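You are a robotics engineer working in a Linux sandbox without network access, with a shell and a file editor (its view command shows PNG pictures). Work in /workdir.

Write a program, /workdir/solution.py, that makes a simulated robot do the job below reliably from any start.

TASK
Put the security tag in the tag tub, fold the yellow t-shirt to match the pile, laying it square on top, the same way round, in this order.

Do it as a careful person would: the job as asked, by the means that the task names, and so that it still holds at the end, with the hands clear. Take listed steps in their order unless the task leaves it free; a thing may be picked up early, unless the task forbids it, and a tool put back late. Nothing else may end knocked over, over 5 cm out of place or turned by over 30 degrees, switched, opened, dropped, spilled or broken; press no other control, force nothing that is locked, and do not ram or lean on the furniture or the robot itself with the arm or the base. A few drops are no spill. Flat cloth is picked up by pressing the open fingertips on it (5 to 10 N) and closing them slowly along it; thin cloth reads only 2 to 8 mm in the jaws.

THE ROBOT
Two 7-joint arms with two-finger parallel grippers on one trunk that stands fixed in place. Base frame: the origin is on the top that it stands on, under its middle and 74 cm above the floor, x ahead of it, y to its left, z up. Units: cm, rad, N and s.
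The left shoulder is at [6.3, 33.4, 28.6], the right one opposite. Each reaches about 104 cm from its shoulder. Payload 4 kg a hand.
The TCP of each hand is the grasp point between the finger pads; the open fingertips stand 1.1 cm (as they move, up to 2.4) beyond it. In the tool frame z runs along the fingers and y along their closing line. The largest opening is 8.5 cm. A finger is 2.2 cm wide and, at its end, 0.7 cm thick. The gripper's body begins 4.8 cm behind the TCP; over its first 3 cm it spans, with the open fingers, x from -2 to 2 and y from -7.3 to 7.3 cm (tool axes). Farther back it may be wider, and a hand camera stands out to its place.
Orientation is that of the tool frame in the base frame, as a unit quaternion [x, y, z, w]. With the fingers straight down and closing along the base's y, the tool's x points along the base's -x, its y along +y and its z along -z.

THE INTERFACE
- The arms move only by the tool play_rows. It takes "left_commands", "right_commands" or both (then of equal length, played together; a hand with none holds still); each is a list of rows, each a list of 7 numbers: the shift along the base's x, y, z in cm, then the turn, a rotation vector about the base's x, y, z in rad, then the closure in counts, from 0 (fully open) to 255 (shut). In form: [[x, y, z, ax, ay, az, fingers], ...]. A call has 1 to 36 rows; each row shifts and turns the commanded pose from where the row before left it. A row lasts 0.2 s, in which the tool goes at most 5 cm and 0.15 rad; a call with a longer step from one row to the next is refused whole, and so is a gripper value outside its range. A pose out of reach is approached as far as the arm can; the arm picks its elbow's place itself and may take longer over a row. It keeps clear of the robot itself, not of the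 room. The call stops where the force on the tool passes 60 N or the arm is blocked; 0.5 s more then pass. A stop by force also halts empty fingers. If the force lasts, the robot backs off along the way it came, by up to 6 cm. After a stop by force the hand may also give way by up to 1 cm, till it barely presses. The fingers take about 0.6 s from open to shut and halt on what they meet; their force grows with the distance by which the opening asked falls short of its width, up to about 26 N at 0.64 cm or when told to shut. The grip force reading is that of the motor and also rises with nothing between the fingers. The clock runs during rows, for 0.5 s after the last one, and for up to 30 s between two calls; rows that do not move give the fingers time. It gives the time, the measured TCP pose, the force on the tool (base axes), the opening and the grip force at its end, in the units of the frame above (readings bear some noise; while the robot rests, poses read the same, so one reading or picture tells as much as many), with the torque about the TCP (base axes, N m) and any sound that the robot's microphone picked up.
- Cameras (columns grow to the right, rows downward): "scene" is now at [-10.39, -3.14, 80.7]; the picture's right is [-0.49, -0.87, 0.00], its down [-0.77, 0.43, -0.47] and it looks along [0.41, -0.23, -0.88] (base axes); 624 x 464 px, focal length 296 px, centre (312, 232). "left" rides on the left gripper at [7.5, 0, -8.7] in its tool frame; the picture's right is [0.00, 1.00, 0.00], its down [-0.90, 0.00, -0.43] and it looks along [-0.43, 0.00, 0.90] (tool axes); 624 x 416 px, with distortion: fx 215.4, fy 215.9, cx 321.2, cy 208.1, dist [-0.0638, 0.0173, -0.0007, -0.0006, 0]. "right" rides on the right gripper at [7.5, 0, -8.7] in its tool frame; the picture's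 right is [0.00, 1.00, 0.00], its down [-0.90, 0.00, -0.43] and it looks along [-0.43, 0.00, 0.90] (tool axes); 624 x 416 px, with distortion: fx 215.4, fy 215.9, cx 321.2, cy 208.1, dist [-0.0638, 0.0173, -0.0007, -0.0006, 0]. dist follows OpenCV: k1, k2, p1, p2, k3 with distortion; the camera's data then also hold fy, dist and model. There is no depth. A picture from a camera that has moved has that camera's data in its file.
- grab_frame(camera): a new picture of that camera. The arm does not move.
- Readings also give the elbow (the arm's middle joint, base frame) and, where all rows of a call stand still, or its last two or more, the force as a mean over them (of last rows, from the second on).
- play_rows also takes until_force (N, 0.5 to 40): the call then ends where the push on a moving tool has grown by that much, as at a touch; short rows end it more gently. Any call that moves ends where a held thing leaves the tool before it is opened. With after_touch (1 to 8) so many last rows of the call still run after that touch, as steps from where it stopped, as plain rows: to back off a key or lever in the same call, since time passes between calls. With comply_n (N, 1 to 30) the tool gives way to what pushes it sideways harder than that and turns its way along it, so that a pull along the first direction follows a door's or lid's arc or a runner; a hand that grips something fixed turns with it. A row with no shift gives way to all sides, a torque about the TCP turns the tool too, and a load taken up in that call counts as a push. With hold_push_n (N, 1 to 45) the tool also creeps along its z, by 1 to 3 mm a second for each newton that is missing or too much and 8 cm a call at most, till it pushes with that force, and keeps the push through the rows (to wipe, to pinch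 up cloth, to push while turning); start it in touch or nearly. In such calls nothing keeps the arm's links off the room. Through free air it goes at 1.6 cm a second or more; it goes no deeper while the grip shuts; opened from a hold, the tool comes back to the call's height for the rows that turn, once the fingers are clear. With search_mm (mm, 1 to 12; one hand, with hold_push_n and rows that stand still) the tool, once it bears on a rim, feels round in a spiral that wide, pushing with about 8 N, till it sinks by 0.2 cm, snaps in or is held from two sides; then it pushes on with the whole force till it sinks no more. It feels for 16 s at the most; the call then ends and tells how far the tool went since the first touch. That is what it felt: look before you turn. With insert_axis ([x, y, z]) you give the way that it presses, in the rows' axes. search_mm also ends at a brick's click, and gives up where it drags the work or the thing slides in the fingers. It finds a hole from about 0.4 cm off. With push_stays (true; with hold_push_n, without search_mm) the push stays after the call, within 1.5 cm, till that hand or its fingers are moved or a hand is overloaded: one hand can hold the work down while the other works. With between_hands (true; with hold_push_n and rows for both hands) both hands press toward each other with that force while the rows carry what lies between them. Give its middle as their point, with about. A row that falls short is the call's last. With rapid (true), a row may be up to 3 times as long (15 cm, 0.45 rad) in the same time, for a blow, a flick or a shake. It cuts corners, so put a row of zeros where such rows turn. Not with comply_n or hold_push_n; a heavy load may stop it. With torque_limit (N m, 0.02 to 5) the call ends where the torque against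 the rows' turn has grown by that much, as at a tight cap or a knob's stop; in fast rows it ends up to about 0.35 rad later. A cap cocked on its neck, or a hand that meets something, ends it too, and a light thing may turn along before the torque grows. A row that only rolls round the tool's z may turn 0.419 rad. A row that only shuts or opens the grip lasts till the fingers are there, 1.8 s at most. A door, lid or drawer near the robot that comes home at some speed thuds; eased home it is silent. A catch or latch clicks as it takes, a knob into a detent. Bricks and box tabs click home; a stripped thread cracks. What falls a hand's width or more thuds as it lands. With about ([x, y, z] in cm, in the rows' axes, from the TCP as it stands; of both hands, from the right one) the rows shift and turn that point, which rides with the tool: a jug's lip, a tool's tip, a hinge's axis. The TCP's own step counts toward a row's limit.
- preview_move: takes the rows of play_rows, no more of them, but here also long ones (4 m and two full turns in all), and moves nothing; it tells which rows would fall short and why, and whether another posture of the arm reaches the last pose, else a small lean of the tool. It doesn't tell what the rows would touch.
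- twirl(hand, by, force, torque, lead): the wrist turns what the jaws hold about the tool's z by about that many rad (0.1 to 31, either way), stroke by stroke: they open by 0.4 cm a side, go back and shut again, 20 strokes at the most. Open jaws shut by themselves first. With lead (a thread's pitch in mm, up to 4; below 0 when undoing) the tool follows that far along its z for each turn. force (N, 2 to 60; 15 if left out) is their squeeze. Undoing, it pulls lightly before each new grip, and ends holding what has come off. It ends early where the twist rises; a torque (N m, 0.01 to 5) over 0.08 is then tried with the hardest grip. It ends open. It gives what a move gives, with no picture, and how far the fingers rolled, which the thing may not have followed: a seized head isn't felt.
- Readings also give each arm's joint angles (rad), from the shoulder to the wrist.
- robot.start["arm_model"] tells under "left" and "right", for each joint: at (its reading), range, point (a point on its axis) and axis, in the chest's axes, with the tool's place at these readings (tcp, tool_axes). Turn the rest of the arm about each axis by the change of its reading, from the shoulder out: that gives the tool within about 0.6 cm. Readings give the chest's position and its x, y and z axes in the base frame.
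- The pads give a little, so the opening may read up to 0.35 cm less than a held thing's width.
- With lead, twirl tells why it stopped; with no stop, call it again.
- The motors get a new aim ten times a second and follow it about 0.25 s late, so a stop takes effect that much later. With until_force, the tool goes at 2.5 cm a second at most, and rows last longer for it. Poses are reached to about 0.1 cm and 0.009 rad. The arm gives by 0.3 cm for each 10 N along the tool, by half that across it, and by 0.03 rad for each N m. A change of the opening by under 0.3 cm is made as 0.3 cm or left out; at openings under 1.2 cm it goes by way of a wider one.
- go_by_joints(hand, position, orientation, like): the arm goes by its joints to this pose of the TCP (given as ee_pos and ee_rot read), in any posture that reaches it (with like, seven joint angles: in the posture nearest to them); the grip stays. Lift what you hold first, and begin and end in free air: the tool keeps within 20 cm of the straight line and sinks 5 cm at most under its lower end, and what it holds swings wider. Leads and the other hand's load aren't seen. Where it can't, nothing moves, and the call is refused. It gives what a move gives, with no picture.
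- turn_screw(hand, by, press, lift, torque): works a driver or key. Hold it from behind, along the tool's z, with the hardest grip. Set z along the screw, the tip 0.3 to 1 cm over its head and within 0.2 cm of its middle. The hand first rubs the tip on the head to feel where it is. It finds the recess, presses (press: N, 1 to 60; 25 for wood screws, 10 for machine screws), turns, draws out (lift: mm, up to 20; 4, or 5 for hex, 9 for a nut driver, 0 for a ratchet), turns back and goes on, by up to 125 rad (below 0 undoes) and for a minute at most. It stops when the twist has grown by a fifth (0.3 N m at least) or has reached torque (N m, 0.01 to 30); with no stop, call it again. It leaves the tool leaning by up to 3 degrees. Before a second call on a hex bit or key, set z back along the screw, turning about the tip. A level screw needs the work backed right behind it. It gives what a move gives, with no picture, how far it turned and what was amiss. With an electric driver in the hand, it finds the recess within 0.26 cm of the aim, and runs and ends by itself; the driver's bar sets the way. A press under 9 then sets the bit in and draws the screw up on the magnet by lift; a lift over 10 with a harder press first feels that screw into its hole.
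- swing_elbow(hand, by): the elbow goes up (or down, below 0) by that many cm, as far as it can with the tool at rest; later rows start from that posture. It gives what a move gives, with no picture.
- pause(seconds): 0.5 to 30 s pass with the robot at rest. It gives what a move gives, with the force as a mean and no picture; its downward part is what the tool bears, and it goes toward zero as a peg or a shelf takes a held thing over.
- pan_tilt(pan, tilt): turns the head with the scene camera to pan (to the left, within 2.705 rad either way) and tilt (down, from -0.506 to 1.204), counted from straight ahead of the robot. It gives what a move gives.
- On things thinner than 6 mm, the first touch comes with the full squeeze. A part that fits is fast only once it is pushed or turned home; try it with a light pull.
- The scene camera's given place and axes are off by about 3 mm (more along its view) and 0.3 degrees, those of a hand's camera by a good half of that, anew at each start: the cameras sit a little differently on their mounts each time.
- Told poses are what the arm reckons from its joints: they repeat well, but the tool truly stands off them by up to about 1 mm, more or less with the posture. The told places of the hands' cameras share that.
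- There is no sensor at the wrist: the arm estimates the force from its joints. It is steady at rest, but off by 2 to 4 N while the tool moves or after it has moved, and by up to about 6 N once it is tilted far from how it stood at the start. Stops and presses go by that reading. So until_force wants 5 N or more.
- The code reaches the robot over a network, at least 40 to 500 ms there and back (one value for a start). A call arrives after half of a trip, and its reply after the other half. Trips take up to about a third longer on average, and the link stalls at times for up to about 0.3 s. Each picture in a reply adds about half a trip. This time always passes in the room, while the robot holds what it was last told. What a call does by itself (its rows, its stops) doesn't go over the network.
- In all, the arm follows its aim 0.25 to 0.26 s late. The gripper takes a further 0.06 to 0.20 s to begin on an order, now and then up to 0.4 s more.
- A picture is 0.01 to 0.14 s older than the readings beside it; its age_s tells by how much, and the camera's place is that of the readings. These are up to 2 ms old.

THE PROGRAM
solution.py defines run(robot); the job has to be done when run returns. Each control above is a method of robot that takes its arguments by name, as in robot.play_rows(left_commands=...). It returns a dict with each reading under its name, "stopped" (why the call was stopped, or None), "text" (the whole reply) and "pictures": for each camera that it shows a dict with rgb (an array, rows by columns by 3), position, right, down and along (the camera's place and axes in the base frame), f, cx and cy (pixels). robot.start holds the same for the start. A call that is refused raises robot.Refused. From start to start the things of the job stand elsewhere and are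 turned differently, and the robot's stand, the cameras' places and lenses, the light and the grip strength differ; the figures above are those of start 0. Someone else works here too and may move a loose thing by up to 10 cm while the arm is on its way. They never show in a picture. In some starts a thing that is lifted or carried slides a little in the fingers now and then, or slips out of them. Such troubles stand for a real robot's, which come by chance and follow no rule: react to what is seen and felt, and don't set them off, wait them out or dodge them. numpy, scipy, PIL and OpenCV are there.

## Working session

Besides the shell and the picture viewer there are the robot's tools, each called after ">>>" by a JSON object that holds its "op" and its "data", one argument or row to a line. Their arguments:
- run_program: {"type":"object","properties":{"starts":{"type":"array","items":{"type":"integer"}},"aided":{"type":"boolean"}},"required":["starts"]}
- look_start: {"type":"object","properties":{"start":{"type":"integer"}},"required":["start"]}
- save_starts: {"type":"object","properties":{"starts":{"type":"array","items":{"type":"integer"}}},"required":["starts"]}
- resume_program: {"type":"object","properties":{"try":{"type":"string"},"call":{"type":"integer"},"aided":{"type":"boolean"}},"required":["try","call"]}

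Start 0 reads:
t: 0.0
left_ee_pos: [45.92, -2.89, 36.75]
left_ee_rot: [0.0, 1.0, 0.0, 0.0]
left_force: [0.0, 0.0, 0.0]
left_ft_torque: [0.0, 0.0, 0.0]
left_grip_width: 8.51
left_finger_force: 0.0
left_joint angles: [0.637, 0.572, -0.208, 0.89, 0.113, 1.686, 2.342]
left_elbow: [24.6, 19.92, 63.99]
right_ee_pos: [36.34, -52.12, 36.81]
right_ee_rot: [0.002, 1.0, 0.001, -0.001]
right_force: [0.0, 0.0, 0.0]
right_ft_torque: [0.0, 0.0, 0.0]
right_grip_width: 8.51
right_finger_force: 0.1
right_joint angles: [-0.058, 0.11, 0.583, 1.562, -0.061, 1.491, -2.503]
right_elbow: [10.9, -33.89, 70.41]
chest position: [0.0, -0.0, 28.58]
chest axes: [[1.0, 0.0, 0.0], [0.0, 1.0, 0.0], [0.0, 0.0, 1.0]]
head pan, tilt: [-0.51, 1.082]
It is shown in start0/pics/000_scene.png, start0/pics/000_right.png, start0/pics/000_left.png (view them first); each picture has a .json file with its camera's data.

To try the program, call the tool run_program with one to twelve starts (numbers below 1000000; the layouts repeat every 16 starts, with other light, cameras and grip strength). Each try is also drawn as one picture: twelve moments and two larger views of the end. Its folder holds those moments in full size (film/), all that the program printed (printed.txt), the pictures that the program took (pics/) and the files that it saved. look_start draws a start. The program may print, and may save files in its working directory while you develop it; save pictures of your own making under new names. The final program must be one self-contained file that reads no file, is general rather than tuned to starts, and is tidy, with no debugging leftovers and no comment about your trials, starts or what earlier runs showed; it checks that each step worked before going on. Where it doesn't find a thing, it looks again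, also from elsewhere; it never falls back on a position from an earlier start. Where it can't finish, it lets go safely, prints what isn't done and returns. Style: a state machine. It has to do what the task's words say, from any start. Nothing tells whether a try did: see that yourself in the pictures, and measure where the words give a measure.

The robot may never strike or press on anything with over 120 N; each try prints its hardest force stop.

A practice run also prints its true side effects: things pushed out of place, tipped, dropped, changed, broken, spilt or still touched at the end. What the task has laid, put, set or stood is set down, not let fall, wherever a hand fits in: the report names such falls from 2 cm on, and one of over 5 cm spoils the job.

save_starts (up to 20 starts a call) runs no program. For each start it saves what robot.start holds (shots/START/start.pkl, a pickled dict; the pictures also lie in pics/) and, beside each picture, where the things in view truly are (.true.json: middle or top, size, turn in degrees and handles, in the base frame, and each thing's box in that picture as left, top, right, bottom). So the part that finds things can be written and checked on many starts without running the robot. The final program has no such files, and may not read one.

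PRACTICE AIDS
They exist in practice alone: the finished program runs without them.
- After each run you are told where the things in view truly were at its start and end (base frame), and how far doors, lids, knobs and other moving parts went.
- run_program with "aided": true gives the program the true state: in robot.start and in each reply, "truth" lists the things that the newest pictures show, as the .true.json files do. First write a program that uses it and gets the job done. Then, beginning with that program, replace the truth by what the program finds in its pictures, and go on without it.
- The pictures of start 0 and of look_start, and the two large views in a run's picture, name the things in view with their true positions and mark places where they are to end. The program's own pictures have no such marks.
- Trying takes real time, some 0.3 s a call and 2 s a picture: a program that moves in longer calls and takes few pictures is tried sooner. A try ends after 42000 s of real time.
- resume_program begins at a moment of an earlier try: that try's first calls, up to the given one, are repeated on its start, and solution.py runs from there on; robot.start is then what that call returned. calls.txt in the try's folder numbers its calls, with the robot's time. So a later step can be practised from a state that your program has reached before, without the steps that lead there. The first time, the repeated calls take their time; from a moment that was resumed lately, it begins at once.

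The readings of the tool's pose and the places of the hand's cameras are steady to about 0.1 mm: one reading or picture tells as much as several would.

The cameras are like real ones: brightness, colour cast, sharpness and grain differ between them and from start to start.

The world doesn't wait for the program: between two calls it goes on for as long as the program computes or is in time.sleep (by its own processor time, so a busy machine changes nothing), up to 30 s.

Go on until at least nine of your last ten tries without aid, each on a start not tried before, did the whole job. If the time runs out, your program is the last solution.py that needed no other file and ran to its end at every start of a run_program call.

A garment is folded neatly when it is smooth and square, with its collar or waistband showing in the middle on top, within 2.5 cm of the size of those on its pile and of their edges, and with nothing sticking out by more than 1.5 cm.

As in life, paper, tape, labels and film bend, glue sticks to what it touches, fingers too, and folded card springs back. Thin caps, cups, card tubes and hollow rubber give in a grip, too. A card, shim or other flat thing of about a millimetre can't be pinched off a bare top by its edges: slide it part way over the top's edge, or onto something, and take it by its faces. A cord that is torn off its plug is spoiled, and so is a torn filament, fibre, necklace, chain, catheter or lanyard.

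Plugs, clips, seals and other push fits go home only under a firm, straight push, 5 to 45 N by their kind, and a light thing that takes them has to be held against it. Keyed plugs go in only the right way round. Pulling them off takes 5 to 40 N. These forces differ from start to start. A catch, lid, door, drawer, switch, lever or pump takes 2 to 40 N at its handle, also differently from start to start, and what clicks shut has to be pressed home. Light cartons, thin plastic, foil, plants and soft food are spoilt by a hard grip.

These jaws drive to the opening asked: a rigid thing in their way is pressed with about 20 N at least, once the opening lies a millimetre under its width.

```bash
cd /workdir; ls -laR . | head -50; cat start0/pics/*.json; nproc; free -g; python3 -V
```

```text
.:
total 16
drwxr-xr-x  4 agent agent 4096 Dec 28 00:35 .
drwxr-xr-x 22 root  root  4096 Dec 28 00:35 ..
drwxr-xr-x  2 agent agent 4096 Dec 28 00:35 pics
drwxr-xr-x  3 agent agent 4096 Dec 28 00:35 start0

./pics:
total 8
drwxr-xr-x 2 agent agent 4096 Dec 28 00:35 .
drwxr-xr-x 4 agent agent 4096 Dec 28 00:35 ..

./start0:
total 12
drwxr-xr-x 3 agent agent 4096 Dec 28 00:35 .
drwxr-xr-x 4 agent agent 4096 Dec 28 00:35 ..
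drwxr-xr-x 2 agent agent 4096 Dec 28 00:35 pics

./start0/pics:
total 1104
drwxr-xr-x 2 agent agent   4096 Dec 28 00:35 .
drwxr-xr-x 3 agent agent   4096 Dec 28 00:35 ..
-rw-r--r-- 1 agent agent    272 Jan  1  1970 000_left.json
-rw-r--r-- 1 agent agent 373139 Jan  1  1970 000_left.png
-rw-r--r-- 1 agent agent    272 Jan  1  1970 000_right.json
-rw-r--r-- 1 agent agent 361935 Jan  1  1970 000_right.png
-rw-r--r-- 1 agent agent    194 Jan  1  1970 000_scene.json
-rw-r--r-- 1 agent agent 364921 Jan  1  1970 000_scene.png
{"position": [38.45, -2.86, 45.39], "right": [-0.0003, 1.0, 0.0003], "down": [0.9022, 0.0002, 0.4313], "along": [0.4313, 0.0003, -0.9022], "f": 215.4, "cx": 321.2, "cy": 208.1, "fy": 215.9, "dist": [-0.0638, 0.0173, -0.0007, -0.0006, 0], "model": "radial", "age_s": 0.108}{"position": [28.73, -52.09, 45.57], "right": [0.003, 1.0, 0.0018], "down": [0.9034, -0.0036, 0.4289], "along": [0.4289, 0.0004, -0.9034], "f": 215.4, "cx": 321.2, "cy": 208.1, "fy": 215.9, "dist": [-0.0638, 0.0173, -0.0007, -0.0006, 0], "model": "radial", "age_s": 0.088}{"position": [-10.39, -3.14, 80.7], "right": [-0.4877, -0.873, 0.0], "down": [-0.771, 0.4307, -0.4692], "along": [0.4096, -0.2288, -0.8831], "f": 295.9, "cx": 312.0, "cy": 232.0, "age_s": 0.082}2
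               total        used        free      shared  buff/cache   available
Mem:               3           0           3           0           0           3
Swap:              0           0           0
Python 3.13.15
```

View /workdir/start0/pics/000_scene.png

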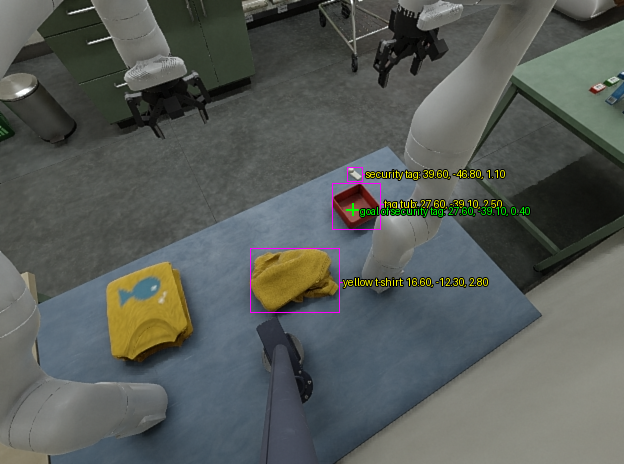

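View /workdir/start0/pics/000_left.png

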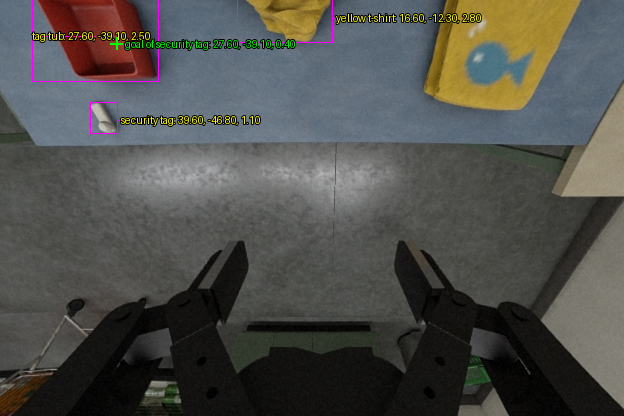

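View /workdir/start0/pics/000_right.png

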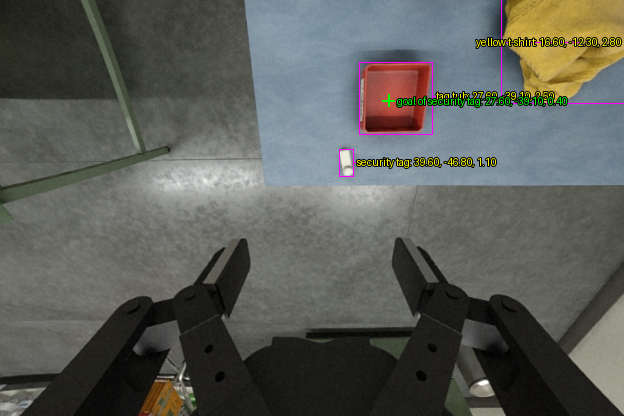

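>>> {"op": "save_starts", "data": {
  "starts": [0,1,2,3,4,5,6,7,8,9,10,11,12,13,14,15]
}}

```text
shots/0: start.pkl, pics/000_scene.true.json, pics/000_right.true.json, pics/000_left.true.json
shots/1: start.pkl, pics/000_scene.true.json, pics/000_right.true.json, pics/000_left.true.json
shots/2: start.pkl, pics/000_scene.true.json, pics/000_right.true.json, pics/000_left.true.json
shots/3: start.pkl, pics/000_scene.true.json, pics/000_right.true.json, pics/000_left.true.json
shots/4: start.pkl, pics/000_scene.true.json, pics/000_right.true.json, pics/000_left.true.json
shots/5: start.pkl, pics/000_scene.true.json, pics/000_right.true.json, pics/000_left.true.json
shots/6: start.pkl, pics/000_scene.true.json, pics/000_right.true.json, pics/000_left.true.json
shots/7: start.pkl, pics/000_scene.true.json, pics/000_right.true.json, pics/000_left.true.json
shots/8: start.pkl, pics/000_scene.true.json, pics/000_right.true.json, pics/000_left.true.json
shots/9: start.pkl, pics/000_scene.true.json, pics/000_right.true.json, pics/000_left.true.json
shots/10: start.pkl, pics/000_scene.true.json, pics/000_right.true.json, pics/000_left.true.json
shots/11: start.pkl, pics/000_scene.true.json, pics/000_right.true.json, pics/000_left.true.json
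shots/12: start.pkl, pics/000_scene.true.json, pics/000_right.true.json, pics/000_left.true.json
shots/13: start.pkl, pics/000_scene.true.json, pics/000_right.true.json, pics/000_left.true.json
shots/14: start.pkl, pics/000_scene.true.json, pics/000_right.true.json, pics/000_left.true.json
shots/15: start.pkl, pics/000_scene.true.json, pics/000_right.true.json, pics/000_left.true.json
```

```bash
cd /workdir; ls shots/0 shots/0/pics; cat shots/0/pics/*.true.json; python3 -c "
import pickle
d=pickle.load(open('shots/0/start.pkl','rb'))
for k,v in d.items():
    if k=='pictures':
        for c,p in v.items(): print(c,{a:(b.shape if hasattr(b,'shape') else b) for a,b in p.items()})
    else: print(k,v)
"; pip list 2>/dev/null; which gcc g++ cc clang
```

```text
shots/0:
pics
start.pkl

shots/0/pics:
000_left.json
000_left.png
000_left.true.json
000_right.json
000_right.png
000_right.true.json
000_scene.json
000_scene.png
000_scene.true.json
{"time_s": 0.0, "things": [{"name": "security tag", "centre": [39.6, -46.8, 1.1], "size": [5.6, 2.2, 2.1], "yaw": 13.0, "tilt": 0, "foot_top_z": [0.0, 2.1], "box": [90, 102, 117, 133]}, {"name": "tag tub", "top": [27.6, -39.1, 0.4], "size": [10.4, 10.4], "yaw": 2.0}, {"name": "yellow t-shirt", "centre": [16.6, -12.3, 2.8], "corners": [[27.8, -5.4, 0.4], [12.4, -1.1, 1.7], [8.0, -20.8, 1.5], [18.1, -22.1, 4.3]], "top_z": 7.9, "own_corners": [[12.3, -5.8, 0.2], [20.6, -10.8, 0.1], [9.4, -17.2, 0.1], [11.8, -13.2, 3.6]], "lies_open": 0.22, "neck": [12.6, -14.2, 2.9], "box": [237, -6, 332, 42]}, {"name": "tag tub", "centre": [27.6, -39.1, 2.5], "size": [11.0, 11.0, 5.0], "yaw": 2.0, "tilt": 0, "foot_top_z": [0.0, 5.0], "box": [32, -10, 158, 81]}]}{"time_s": 0.0, "things": [{"name": "security tag", "centre": [39.6, -46.8, 1.1], "size": [5.6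, 2.2, 2.1], "yaw": 13.0, "tilt": 0, "foot_top_z": [0.0, 2.1], "box": [339, 149, 353, 176]}, {"name": "tag tub", "top": [27.6, -39.1, 0.4], "size": [10.4, 10.4], "yaw": 2.0}, {"name": "yellow t-shirt", "centre": [16.6, -12.3, 2.8], "corners": [[27.8, -5.4, 0.4], [12.4, -1.1, 1.7], [8.0, -20.8, 1.5], [18.1, -22.1, 4.3]], "top_z": 7.9, "own_corners": [[12.3, -5.8, 0.2], [20.6, -10.8, 0.1], [9.4, -17.2, 0.1], [11.8, -13.2, 3.6]], "lies_open": 0.22, "neck": [12.6, -14.2, 2.9], "box": [501, -15, 656, 103]}, {"name": "tag tub", "centre": [27.6, -39.1, 2.5], "size": [11.0, 11.0, 5.0], "yaw": 2.0, "tilt": 0, "foot_top_z": [0.0, 5.0], "box": [359, 62, 432, 134]}]}{"time_s": 0.0, "things": [{"name": "security tag", "centre": [39.6, -46.8, 1.1], "size": [5.6, 2.2, 2.1], "yaw": 13.0, "tilt": 0, "foot_top_z": [0.0, 2.1], "box": [347, 167, 362, 181]}, {"name": "tag tub", "top": [27.6, -39.1, 0.4], "size": [10.4, 10.4], "yaw": 2.0}, {"name": "yellow t-shirt", "centre": [16.6, -12.3, 2.8], "corners": [[27.8, -5.4, 0.4], [12.4, -1.1, 1.7], [8.0, -20.8, 1.5], [18.1, -22.1, 4.3]], "top_z": 7.9, "own_corners": [[12.3, -5.8, 0.2], [20.6, -10.8, 0.1], [9.4, -17.2, 0.1], [11.8, -13.2, 3.6]], "lies_open": 0.22, "neck": [12.6, -14.2, 2.9], "box": [250, 248, 339, 312]}, {"name": "tag tub", "centre": [27.6, -39.1, 2.5], "size": [11.0, 11.0, 5.0], "yaw": 2.0, "tilt": 0, "foot_top_z": [0.0, 5.0], "box": [332, 183, 380, 229]}]}stopped None
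text t: 0.0
left_ee_pos: [45.92, -2.89, 36.75]
left_ee_rot: [0.0, 1.0, 0.0, 0.0]
left_force: [0.0, 0.0, 0.0]
left_ft_torque: [0.0, 0.0, 0.0]
left_grip_width: 8.51
left_finger_force: 0.0
left_joint angles: [0.637, 0.572, -0.208, 0.89, 0.113, 1.686, 2.342]
left_elbow: [24.6, 19.92, 63.99]
right_ee_pos: [36.34, -52.12, 36.81]
right_ee_rot: [0.002, 1.0, 0.001, -0.001]
right_force: [0.0, 0.0, 0.0]
right_ft_torque: [0.0, 0.0, 0.0]
right_grip_width: 8.51
right_finger_force: 0.1
right_joint angles: [-0.058, 0.11, 0.583, 1.562, -0.061, 1.491, -2.503]
right_elbow: [10.9, -33.89, 70.41]
chest position: [0.0, -0.0, 28.58]
chest axes: [[1.0, 0.0, 0.0], [0.0, 1.0, 0.0], [0.0, 0.0, 1.0]]
head pan, tilt: [-0.51, 1.082]
t 0.0
left_ee_pos [45.92, -2.89, 36.75]
left_ee_rot [0.0, 1.0, 0.0, 0.0]
left_force [0.0, 0.0, 0.0]
left_ft_torque [0.0, 0.0, 0.0]
left_grip_width 8.51
left_finger_force 0.0
left_joint angles [0.637, 0.572, -0.208, 0.89, 0.113, 1.686, 2.342]
left_elbow [24.6, 19.92, 63.99]
right_ee_pos [36.34, -52.12, 36.81]
right_ee_rot [0.002, 1.0, 0.001, -0.001]
right_force [0.0, 0.0, 0.0]
right_ft_torque [0.0, 0.0, 0.0]
right_grip_width 8.51
right_finger_force 0.1
right_joint angles [-0.058, 0.11, 0.583, 1.562, -0.061, 1.491, -2.503]
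right_elbow [10.9, -33.89, 70.41]
chest position [0.0, -0.0, 28.58]
chest axes [[1.0, 0.0, 0.0], [0.0, 1.0, 0.0], [0.0, 0.0, 1.0]]
head pan, tilt [-0.51, 1.082]
scene {'position': (3,), 'right': (3,), 'down': (3,), 'along': (3,), 'f': 295.9, 'cx': 312.0, 'cy': 232.0, 'age_s': 0.082, 'rgb': (464, 624, 3)}
right {'position': (3,), 'right': (3,), 'down': (3,), 'along': (3,), 'f': 215.4, 'cx': 321.2, 'cy': 208.1, 'fy': 215.9, 'dist': (5,), 'model': 'radial', 'age_s': 0.088, 'rgb': (416, 624, 3)}
left {'position': (3,), 'right': (3,), 'down': (3,), 'along': (3,), 'f': 215.4, 'cx': 321.2, 'cy': 208.1, 'fy': 215.9, 'dist': (5,), 'model': 'radial', 'age_s': 0.108, 'rgb': (416, 624, 3)}
arm_model {'left': {'at': [0.63635, 0.57334, -0.20804, 0.89099, 0.11327, 1.68634, 2.34276], 'range': [[-3.05433, 3.05433], [-2.19911, 2.19911], [-3.05433, 3.05433], [0.03491, 2.53073], [-3.05433, 3.05433], [-2.04204, 2.04204], [-3.05433, 3.05433]], 'point': [[6.0, 33.0, -12.83], [6.32, 33.43, 0.0], [15.88, 27.16, 17.68], [24.59, 19.95, 35.42], [38.57, 4.67, 37.9], [45.9, -2.88, 39.12], [45.89, -2.89, 22.38]], 'axis': [[0.0, 0.0, -1.0], [0.5943, 0.8042, 0.0], [0.4362, -0.3224, 0.8401], [0.7211, 0.6837, -0.112], [0.6929, -0.7118, 0.1155], [0.7165, 0.6975, 0.0002], [0.0003, 0.0, -1.0]], 'slides': [False, False, False, False, False, False, False], 'tcp': [45.9, -2.89, 8.17], 'tool_axes': [[-1.0, -0.0001, -0.0003], [-0.0001, 1.0, 0.0], [0.0003, 0.0, -1.0]]}, 'right': {'at': [-0.05707, 0.10961, 0.58329, 1.56172, -0.06039, 1.49138, -2.50245], 'range': [[-3.05433, 3.05433], [-2.19911, 2.19911], [-3.05433, 3.05433], [0.03491, 2.53073], [-3.05433, 3.05433], [-2.04204, 2.04204], [-3.05433, 3.05433]], 'point': [[6.0, -33.0, -12.83], [5.97, -33.54, 0.0], [8.23, -34.3, 20.92], [10.9, -33.92, 41.79], [27.91, -45.86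, 40.04], [36.37, -52.17, 39.17], [36.35, -52.13, 22.42]], 'axis': [[0.0, 0.0, 1.0], [0.0571, 0.9984, 0.0], [-0.1091, 0.0062, -0.994], [0.5942, 0.8021, -0.0602], [-0.7978, 0.5973, 0.0821], [0.5993, 0.8005, 0.0], [0.0022, -0.0016, 1.0]], 'slides': [False, False, False, False, False, False, False], 'tcp': [36.32, -52.11, 8.22], 'tool_axes': [[-1.0, 0.0034, 0.0023], [0.0034, 1.0, 0.0016], [-0.0022, 0.0016, -1.0]]}}which: no gcc in (/usr/local/sbin:/usr/local/bin:/usr/sbin:/usr/bin:/sbin:/bin)
which: no g++ in (/usr/local/sbin:/usr/local/bin:/usr/sbin:/usr/bin:/sbin:/bin)
which: no cc in (/usr/local/sbin:/usr/local/bin:/usr/sbin:/usr/bin:/sbin:/bin)
which: no clang in (/usr/local/sbin:/usr/local/bin:/usr/sbin:/usr/bin:/sbin:/bin)
```

```bash
cd /workdir; mkdir -p v; python3 -c "
import pickle,numpy as np,cv2
for g in range(4):
    ims=[]
    for s in range(4*g,4*g+4):
        d=pickle.load(open(f'shots/{s}/start.pkl','rb'))
        im=d['pictures']['scene']['rgb'][:,:,::-1].copy()
        cv2.putText(im,str(s),(10,30),0,1,(0,0,255),2)
        ims.append(im)
    cv2.imwrite(f'v/sc{g}.png',np.vstack([np.hstack(ims[:2]),np.hstack(ims[2:])]))
"
```

```text
(no output)
```

View /workdir/v/sc0.png

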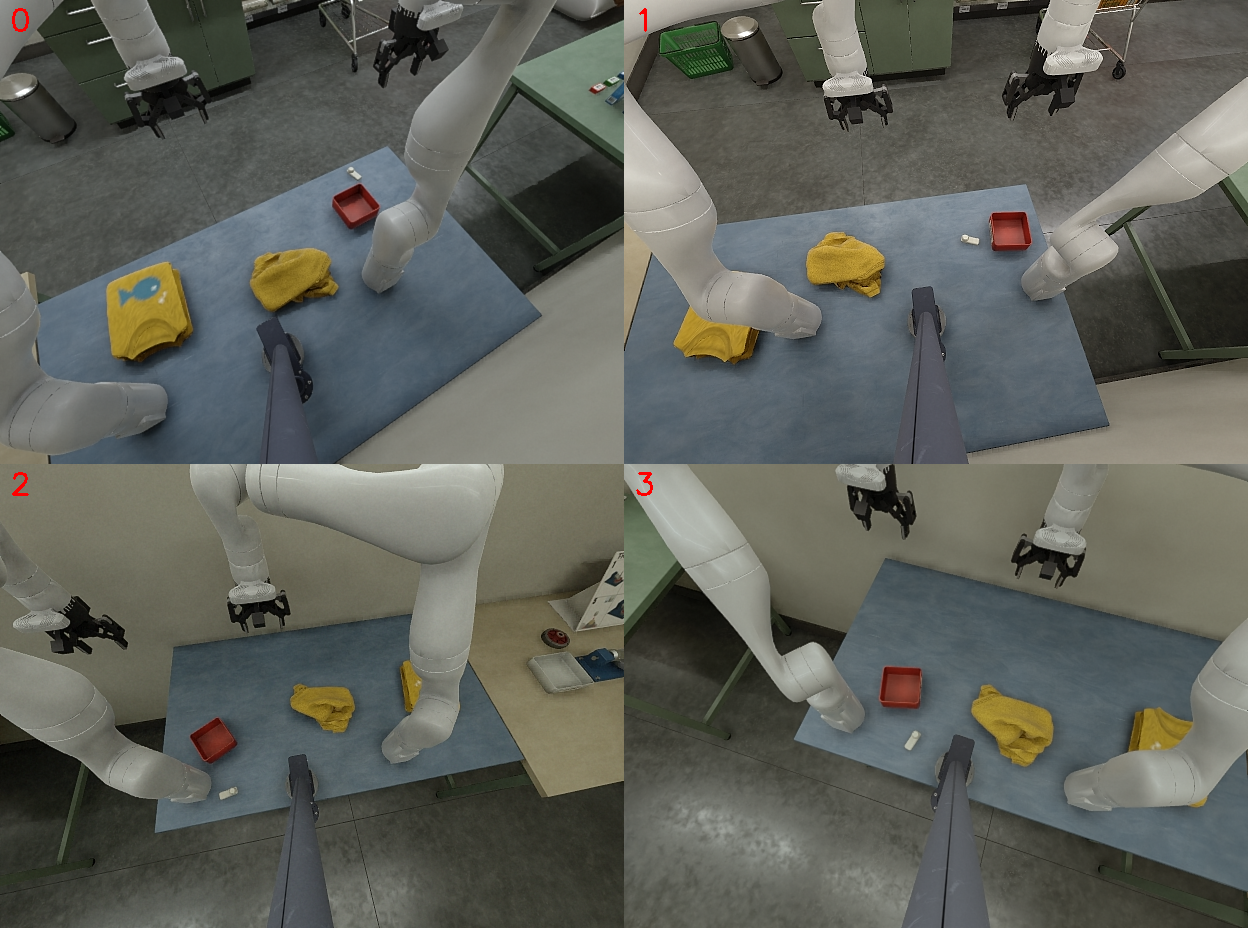

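View /workdir/v/sc1.png

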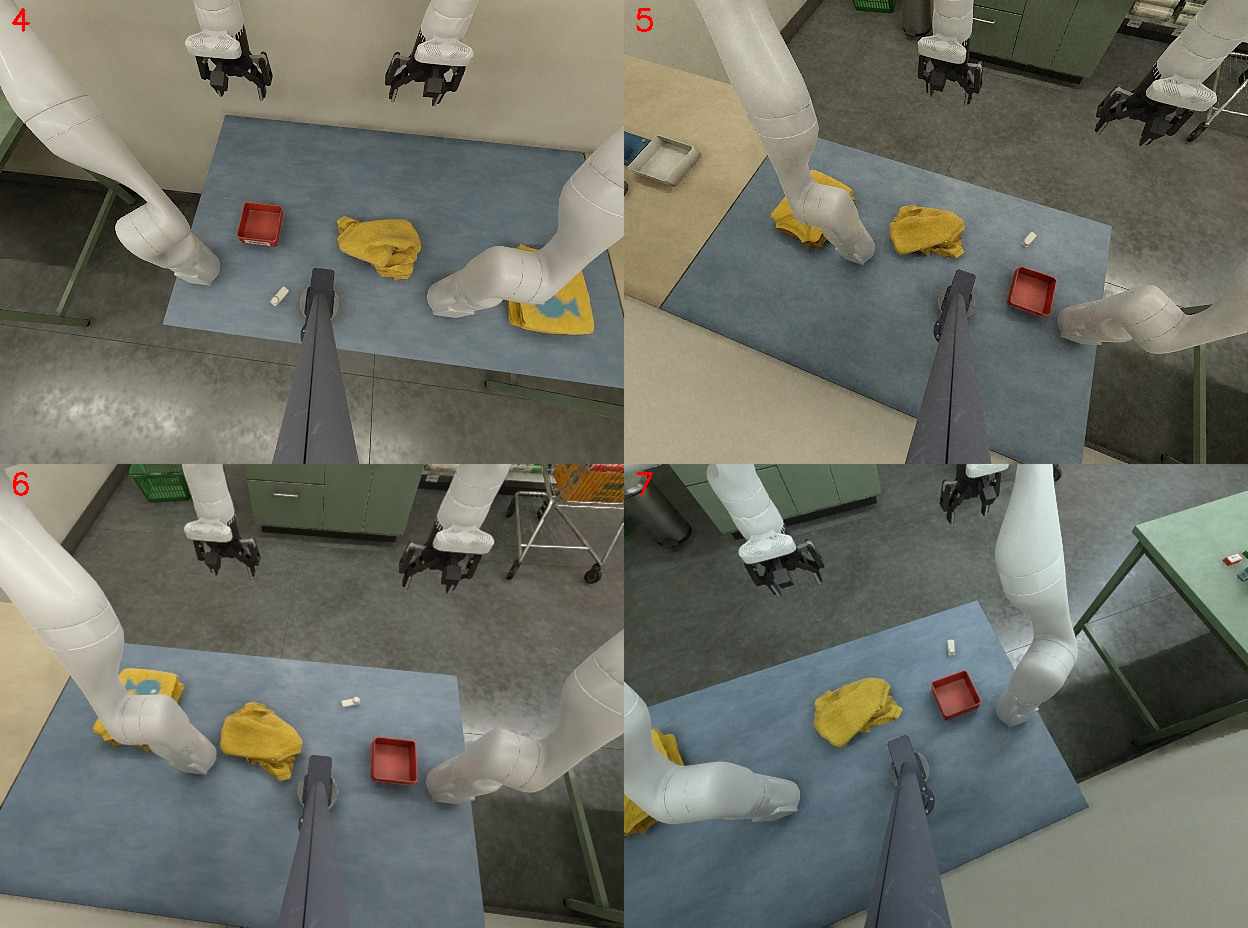

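View /workdir/v/sc2.png

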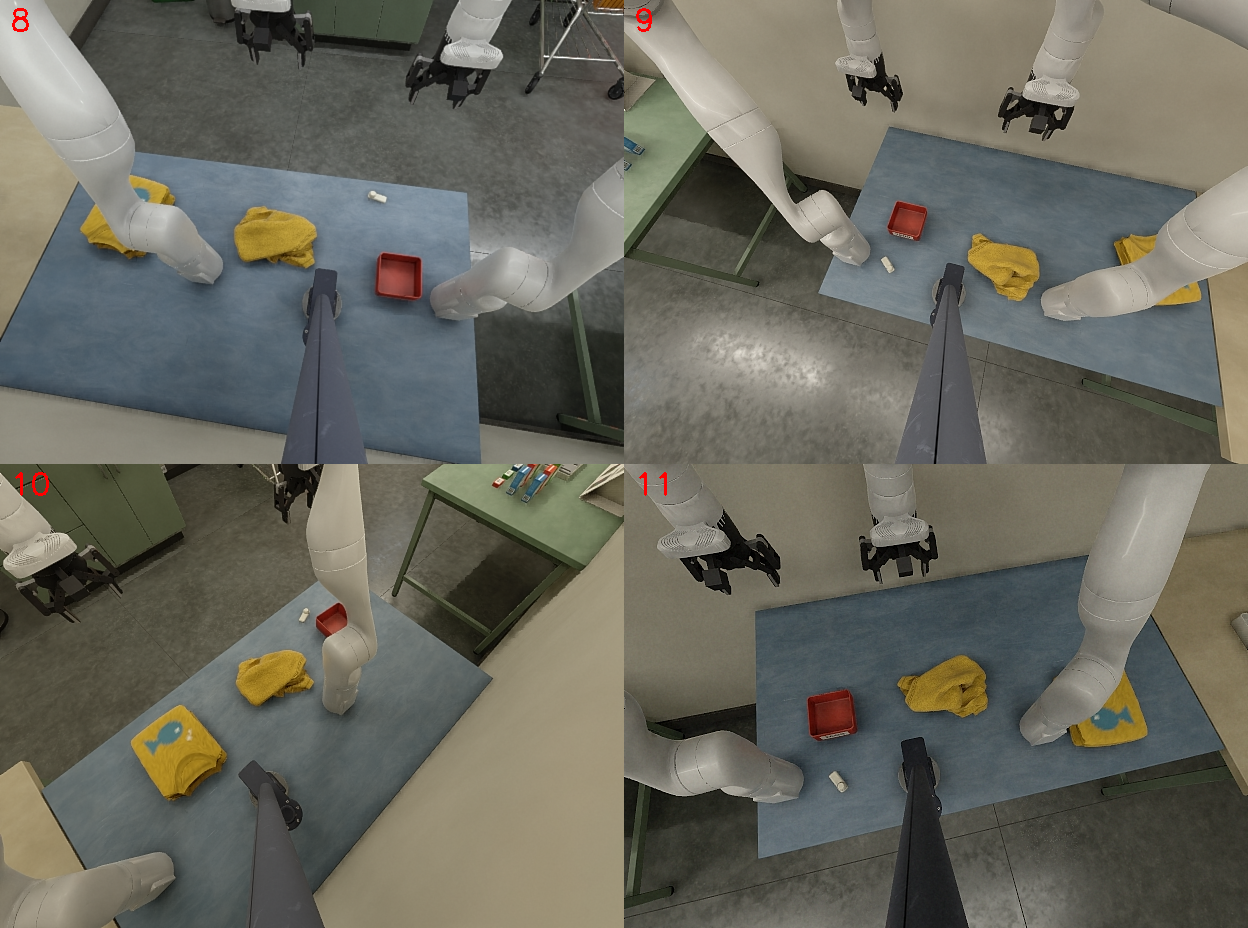

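View /workdir/v/sc3.png

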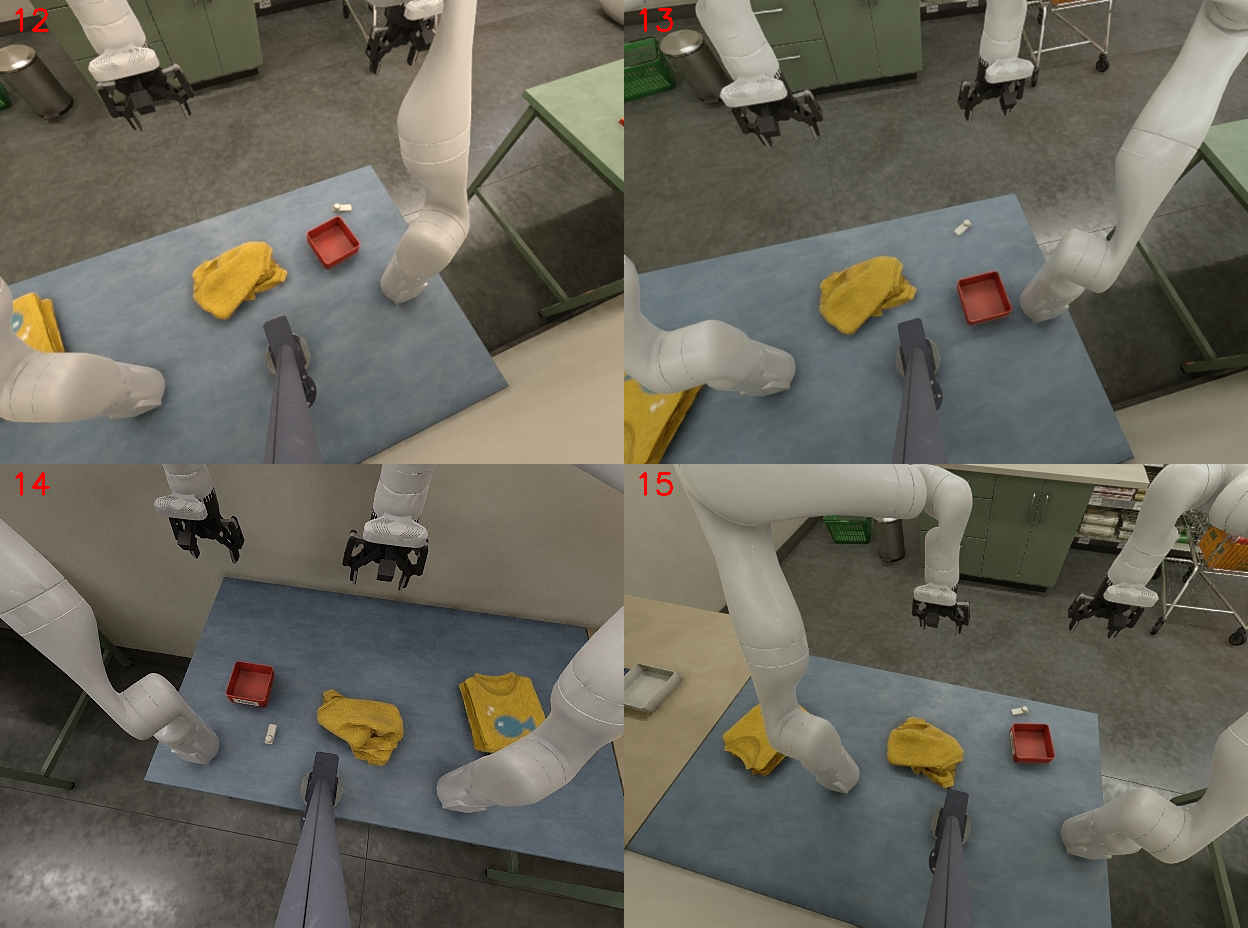

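```bash
cd /workdir; python3 -c "
import json,pickle
for s in range(16):
    d=pickle.load(open(f'shots/{s}/start.pkl','rb'))
    print('---',s,d['left_ee_pos'],d['right_ee_pos'],d['head pan, tilt'],d['pictures']['scene']['position'],d['pictures']['scene']['f'],d['chest position'],d['arm_model']['left']['point'][0])
    t=json.load(open(f'shots/{s}/pics/000_scene.true.json'))
    for th in t['things']:
        if 'top' in th: continue
        th.pop('box',None);th.pop('corners',None);th.pop('tilt',None);th.pop('foot_top_z',None)
        print('  ',*[f'{k}={v}' for k,v in th.items()])
"; python3 -c "
import pkgutil
print([m.name for m in pkgutil.iter_modules() if 'site-packages' in str(m.module_finder)])"
```

```text
--- 0 [45.92, -2.89, 36.75] [36.34, -52.12, 36.81] [-0.51, 1.082] [-10.39  -3.14  80.7 ] 295.9 [0.0, -0.0, 28.58] [6.0, 33.0, -12.83]
   name=security tag centre=[39.6, -46.8, 1.1] size=[5.6, 2.2, 2.1] yaw=13.0
   name=yellow t-shirt centre=[16.6, -12.3, 2.8] top_z=7.9 own_corners=[[12.3, -5.8, 0.2], [20.6, -10.8, 0.1], [9.4, -17.2, 0.1], [11.8, -13.2, 3.6]] lies_open=0.22 neck=[12.6, -14.2, 2.9]
   name=tag tub centre=[27.6, -39.1, 2.5] size=[11.0, 11.0, 5.0] yaw=2.0
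--- 1 [45.19, 8.35, 28.6] [35.6, -29.09, 35.91] [-0.15, 1.138] [-10.03  -0.91  80.36] 280.8 [-0.01, -0.01, 28.58] [6.0, 33.0, -12.83]
   name=security tag centre=[22.1, -16.5, 1.1] size=[5.6, 2.2, 2.1] yaw=68.0
   name=yellow t-shirt centre=[19.4, 19.7, 2.8] top_z=7.9 own_corners=[[16.0, 26.7, 0.2], [23.6, 20.7, 0.1], [11.6, 15.8, 0.1], [14.5, 19.4, 3.7]] lies_open=0.22 neck=[15.2, 18.3, 2.9]
   name=tag tub centre=[22.4, -28.5, 2.5] size=[11.0, 11.0, 5.0] yaw=173.0
--- 2 [40.67, 45.75, 29.66] [37.48, 2.99, 32.86] [-0.183, 1.101] [-9.8  -1.15 80.59] 238.8 [0.01, 0.01, 28.56] [6.0, 33.0, -12.83]
   name=security tag centre=[2.0, 23.0, 1.1] size=[5.6, 2.2, 2.1] yaw=-79.0
   name=yellow t-shirt centre=[26.5, -10.7, 2.8] top_z=7.9 own_corners=[[30.4, -17.5, 0.2], [22.5, -12.1, 0.1], [34.0, -6.3, 0.1], [31.5, -10.1, 3.6]] lies_open=0.22 neck=[30.6, -9.1, 2.9]
   name=tag tub centre=[19.3, 26.7, 2.5] size=[11.0, 11.0, 5.0] yaw=119.0
--- 3 [44.38, 31.37, 30.6] [45.58, -5.84, 25.9] [0.311, 1.201] [-10.67   1.71  80.  ] 293.8 [0.02, 0.01, 28.57] [6.0, 33.0, -12.83]
   name=security tag centre=[4.7, 13.1, 1.1] size=[5.6, 2.2, 2.1] yaw=-14.0
   name=yellow t-shirt centre=[17.9, -10.0, 2.8] top_z=7.9 own_corners=[[22.6, -16.3, 0.2], [14.0, -11.8, 0.1], [24.8, -4.7, 0.1], [22.7, -8.8, 3.7]] lies_open=0.22 neck=[21.8, -7.9, 2.9]
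   name=tag tub centre=[17.8, 21.0, 2.5] size=[11.0, 11.0, 5.0] yaw=15.0
--- 4 [39.9, 22.9, 30.38] [43.39, -15.28, 30.19] [0.131, 1.201] [-10.45   0.73  80.  ] 294.0 [-0.01, 0.01, 28.58] [6.0, 33.0, -12.83]
   name=security tag centre=[0.9, 10.7, 1.1] size=[5.6, 2.2, 2.1] yaw=146.0
   name=yellow t-shirt centre=[18.9, -13.1, 2.8] top_z=7.9 own_corners=[[24.8, -18.1, 0.2], [15.5, -15.8, 0.1], [24.4, -6.4, 0.1], [23.3, -10.9, 3.6]] lies_open=0.22 neck=[22.2, -10.2, 2.9]
   name=tag tub centre=[19.9, 19.1, 2.5] size=[11.0, 11.0, 5.0] yaw=-90.0
--- 5 [42.43, 17.62, 31.05] [40.63, -21.66, 34.36] [0.337, 1.201] [-10.72   1.85  80.  ] 270.3 [0.01, -0.0, 28.57] [6.0, 33.0, -12.83]
   name=security tag centre=[26.2, -15.5, 1.1] size=[5.6, 2.2, 2.1] yaw=156.0
   name=yellow t-shirt centre=[17.9, 14.1, 2.8] top_z=8.0 own_corners=[[11.0, 17.6, 0.2], [20.6, 17.5, 0.1], [14.2, 6.3, 0.1], [14.2, 10.9, 3.7]] lies_open=0.22 neck=[15.4, 10.4, 2.9]
   name=tag tub centre=[10.1, -19.1, 2.5] size=[11.0, 11.0, 5.0] yaw=90.0
--- 6 [47.33, 26.71, 26.77] [41.8, -19.27, 32.83] [0.108, 1.126] [-9.9   0.66 80.43] 294.5 [-0.01, -0.01, 28.59] [6.0, 33.0, -12.83]
   name=security tag centre=[26.7, -7.2, 1.1] size=[5.6, 2.2, 2.1] yaw=-71.0
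   name=yellow t-shirt centre=[12.0, 15.5, 2.8] top_z=7.9 own_corners=[[8.3, 22.3, 0.2], [16.1, 16.7, 0.1], [4.4, 11.2, 0.1], [7.0, 15.0, 3.7]] lies_open=0.22 neck=[7.8, 13.9, 2.9]
   name=tag tub centre=[10.1, -19.1, 2.5] size=[11.0, 11.0, 5.0] yaw=90.0
   name=folded yellow t-shirt centre=[17.3, 52.0, 5.2] size=[18.9, 22.9, 2.1] yaw=88.0
--- 7 [45.07, 9.08, 27.04] [51.2, -36.06, 27.36] [-0.375, 1.201] [-10.8   -2.05  80.  ] 295.2 [-0.01, -0.01, 28.58] [6.0, 33.0, -12.83]
   name=security tag centre=[30.9, -24.5, 1.1] size=[5.6, 2.2, 2.1] yaw=162.0
   name=yellow t-shirt centre=[21.7, 7.5, 2.8] top_z=7.9 own_corners=[[15.4, 12.0, 0.2], [24.9, 10.4, 0.1], [16.8, 0.3, 0.1], [17.5, 4.9, 3.7]] lies_open=0.22 neck=[18.7, 4.3, 2.9]
--- 8 [43.15, 15.82, 36.27] [42.32, -18.05, 31.23] [0.145, 1.201] [-10.46   0.81  80.  ] 295.0 [-0.02, -0.01, 28.58] [6.0, 33.0, -12.83]
   name=security tag centre=[34.2, -12.5, 1.1] size=[5.6, 2.2, 2.1] yaw=76.0
   name=yellow t-shirt centre=[16.7, 14.2, 2.8] top_z=7.9 own_corners=[[10.8, 19.2, 0.2], [20.1, 16.7, 0.1], [11.1, 7.5, 0.1], [12.3, 11.9, 3.6]] lies_open=0.22 neck=[13.4, 11.2, 2.9]
   name=tag tub centre=[10.1, -19.1, 2.5] size=[11.0, 11.0, 5.0] yaw=90.0
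--- 9 [43.52, 32.5, 26.66] [36.74, -8.15, 34.25] [0.255, 1.199] [-10.59   1.4   80.  ] 250.1 [0.02, 0.01, 28.59] [6.0, 33.0, -12.83]
   name=security tag centre=[4.2, 21.3, 1.1] size=[5.6, 2.2, 2.1] yaw=-131.0
   name=yellow t-shirt centre=[13.7, -13.4, 2.8] top_z=7.9 own_corners=[[18.9, -19.2, 0.2], [10.0, -15.5, 0.1], [20.1, -7.4, 0.1], [18.4, -11.7, 3.6]] lies_open=0.22 neck=[17.4, -10.9, 2.9]
   name=tag tub centre=[19.9, 19.1, 2.5] size=[11.0, 11.0, 5.0] yaw=-90.0
--- 10 [46.0, -0.6, 36.75] [45.68, -56.23, 29.78] [-0.782, 1.169] [-11.87  -4.1   80.17] 275.9 [0.01, -0.0, 28.57] [6.0, 33.0, -12.83]
   name=security tag centre=[36.3, -48.3, 1.1] size=[5.6, 2.2, 2.1] yaw=-69.0
   name=yellow t-shirt centre=[24.9, -24.7, 2.8] top_z=7.9 own_corners=[[21.9, -17.5, 0.2], [29.1, -23.9, 0.1], [16.9, -28.2, 0.1], [19.9, -24.7, 3.7]] lies_open=0.22 neck=[20.6, -25.9, 2.9]
   name=tag tub centre=[24.7, -52.8, 2.5] size=[11.0, 11.0, 5.0] yaw=-5.0
   name=folded yellow t-shirt centre=[25.7, 10.6, 5.2] size=[18.9, 22.9, 2.1] yaw=87.0
   name=folded yellow t-shirt centre=[25.3, 11.4, 3.1] size=[18.9, 22.9, 2.1] yaw=89.0
   name=folded yellow t-shirt centre=[24.8, 11.0, 1.0] size=[18.9, 22.9, 2.1] yaw=86.0
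--- 11 [38.88, 24.52, 31.75] [37.31, -4.83, 29.67] [-0.213, 1.201] [-10.53  -1.18  79.99] 313.7 [-0.01, -0.01, 28.58] [6.0, 33.0, -12.83]
   name=security tag centre=[3.1, 19.9, 1.1] size=[5.6, 2.2, 2.1] yaw=-150.0
   name=yellow t-shirt centre=[21.3, -10.3, 2.8] top_z=7.9 own_corners=[[27.8, -14.5, 0.2], [18.3, -13.3, 0.1], [26.0, -2.9, 0.1], [25.4, -7.5, 3.7]] lies_open=0.22 neck=[24.2, -6.9, 2.9]
   name=tag tub centre=[19.9, 19.1, 2.5] size=[11.0, 11.0, 5.0] yaw=-90.0
--- 12 [45.44, 6.79, 36.77] [46.04, -45.25, 34.04] [-0.384, 1.087] [-10.07  -2.39  80.67] 313.5 [0.0, -0.01, 28.56] [6.0, 33.0, -12.83]
   name=security tag centre=[33.0, -29.1, 1.1] size=[5.6, 2.2, 2.1] yaw=70.0
   name=yellow t-shirt centre=[23.5, 4.7, 2.8] top_z=7.9 own_corners=[[16.8, 8.5, 0.2], [26.4, 7.8, 0.1], [19.3, -3.0, 0.1], [19.6, 1.6, 3.7]] lies_open=0.22 neck=[20.8, 1.1, 2.9]
--- 13 [43.52, 14.83, 33.8] [46.16, -28.7, 28.08] [-0.251, 1.072] [-9.7  -1.61 80.77] 319.6 [-0.01, 0.0, 28.58] [6.0, 33.0, -12.83]
   name=security tag centre=[31.8, -20.4, 1.1] size=[5.6, 2.2, 2.1] yaw=-60.0
   name=yellow t-shirt centre=[19.6, 8.5, 2.8] top_z=7.9 own_corners=[[12.6, 11.9, 0.2], [22.3, 11.9, 0.1], [15.9, 0.6, 0.1], [15.9, 5.2, 3.6]] lies_open=0.22 neck=[17.2, 4.8, 2.9]
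--- 14 [43.53, 32.64, 29.4] [37.38, -4.17, 34.23] [0.178, 1.147] [-10.11   1.06  80.31] 309.3 [-0.0, -0.0, 28.58] [6.0, 33.0, -12.83]
   name=security tag centre=[12.3, 15.7, 1.1] size=[5.6, 2.2, 2.1] yaw=179.0
   name=yellow t-shirt centre=[19.3, -6.1, 2.8] top_z=7.9 own_corners=[[24.4, -12.0, 0.2], [15.6, -8.1, 0.1], [25.8, -0.3, 0.1], [24.1, -4.5, 3.6]] lies_open=0.22 neck=[23.1, -3.7, 2.9]
   name=tag tub centre=[24.9, 24.1, 2.5] size=[11.0, 11.0, 5.0] yaw=-90.0
--- 15 [44.0, 13.45, 27.07] [48.66, -24.15, 30.52] [0.244, 1.021] [-9.37  1.65 81.11] 277.8 [0.0, 0.01, 28.56] [6.0, 33.0, -12.83]
   name=security tag centre=[39.4, -14.6, 1.1] size=[5.6, 2.2, 2.1] yaw=-66.0
   name=yellow t-shirt centre=[18.4, 10.8, 2.8] top_z=7.9 own_corners=[[13.7, 17.0, 0.2], [22.3, 12.6, 0.1], [11.6, 5.5, 0.1], [13.6, 9.6, 3.7]] lies_open=0.22 neck=[14.5, 8.6, 2.9]
   name=tag tub centre=[28.0, -18.5, 2.5] size=[11.0, 11.0, 5.0] yaw=-168.0
['OpenGL', 'PIL', 'absl', 'etils', 'fsspec', 'glfw', 'importlib_resources', 'mujoco', 'numpy', 'scipy', 'typing_extensions', 'zipp']
```

```bash
cd /workdir; cat > cam.py <<'E'
import numpy as np, cv2
def project(p,P):
    P=np.asarray(P,float); d=P-np.asarray(p['position'])
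    z=d@np.asarray(p['along']); z=np.where(z>1e-3,z,1e-3)
    x=d@np.asarray(p['right'])/z; y=d@np.asarray(p['down'])/z
    if 'dist' in p:
        k1,k2,p1,p2,k3=p['dist']; r=x*x+y*y; g=1+k1*r+k2*r*r+k3*r**3
        x,y=x*g+2*p1*x*y+p2*(r+2*x*x), y*g+p1*(r+2*y*y)+2*p2*x*y
    return np.stack([p['cx']+p['f']*x,p['cy']+p.get('fy',p['f'])*y],-1)
def ortho(p,x0,x1,y0,y1,s,z=0):
    xs=x1-(np.arange(int((x1-x0)*s))+.5)/s; ys=y1-(np.arange(int((y1-y0)*s))+.5)/s
    X,Y=np.meshgrid(xs,ys,indexing='ij')
    uv=project(p,np.stack([X,Y,np.full_like(X,z)],-1)).astype(np.float32)-0.5
    return cv2.remap(p['rgb'],uv[...,0],uv[...,1],cv2.INTER_CUBIC)
def grid(im,x0,x1,y0,y1,s,step=10):
    im=np.ascontiguousarray(im)
    for x in range(int(np.ceil(x0/step))*step,int(x1)+1,step):
        for y in range(int(np.ceil(y0/step))*step,int(y1)+1,step):
            cv2.drawMarker(im,(int((y1-y)*s),int((x1-x)*s)),(255,0,0) if (x==0 or y==0) else (255,255,255),cv2.MARKER_CROSS,5,1)
    return im
E
python3 -c "
import pickle,numpy as np,cv2
from cam import *
ims=[]
for s in range(16):
    d=pickle.load(open(f'shots/{s}/start.pkl','rb'))
    im=grid(ortho(d['pictures']['scene'],-20,80,-75,75,2.6),-20,80,-75,75,2.6)[:,:,::-1].copy()
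    cv2.putText(im,str(s),(10,30),0,1,(0,0,255),2)
    ims.append(im)
cv2.imwrite('v/o.png',np.vstack([np.hstack(ims[4*i:4*i+4]) for i in range(4)]))
"
```

```text
(no output)
```

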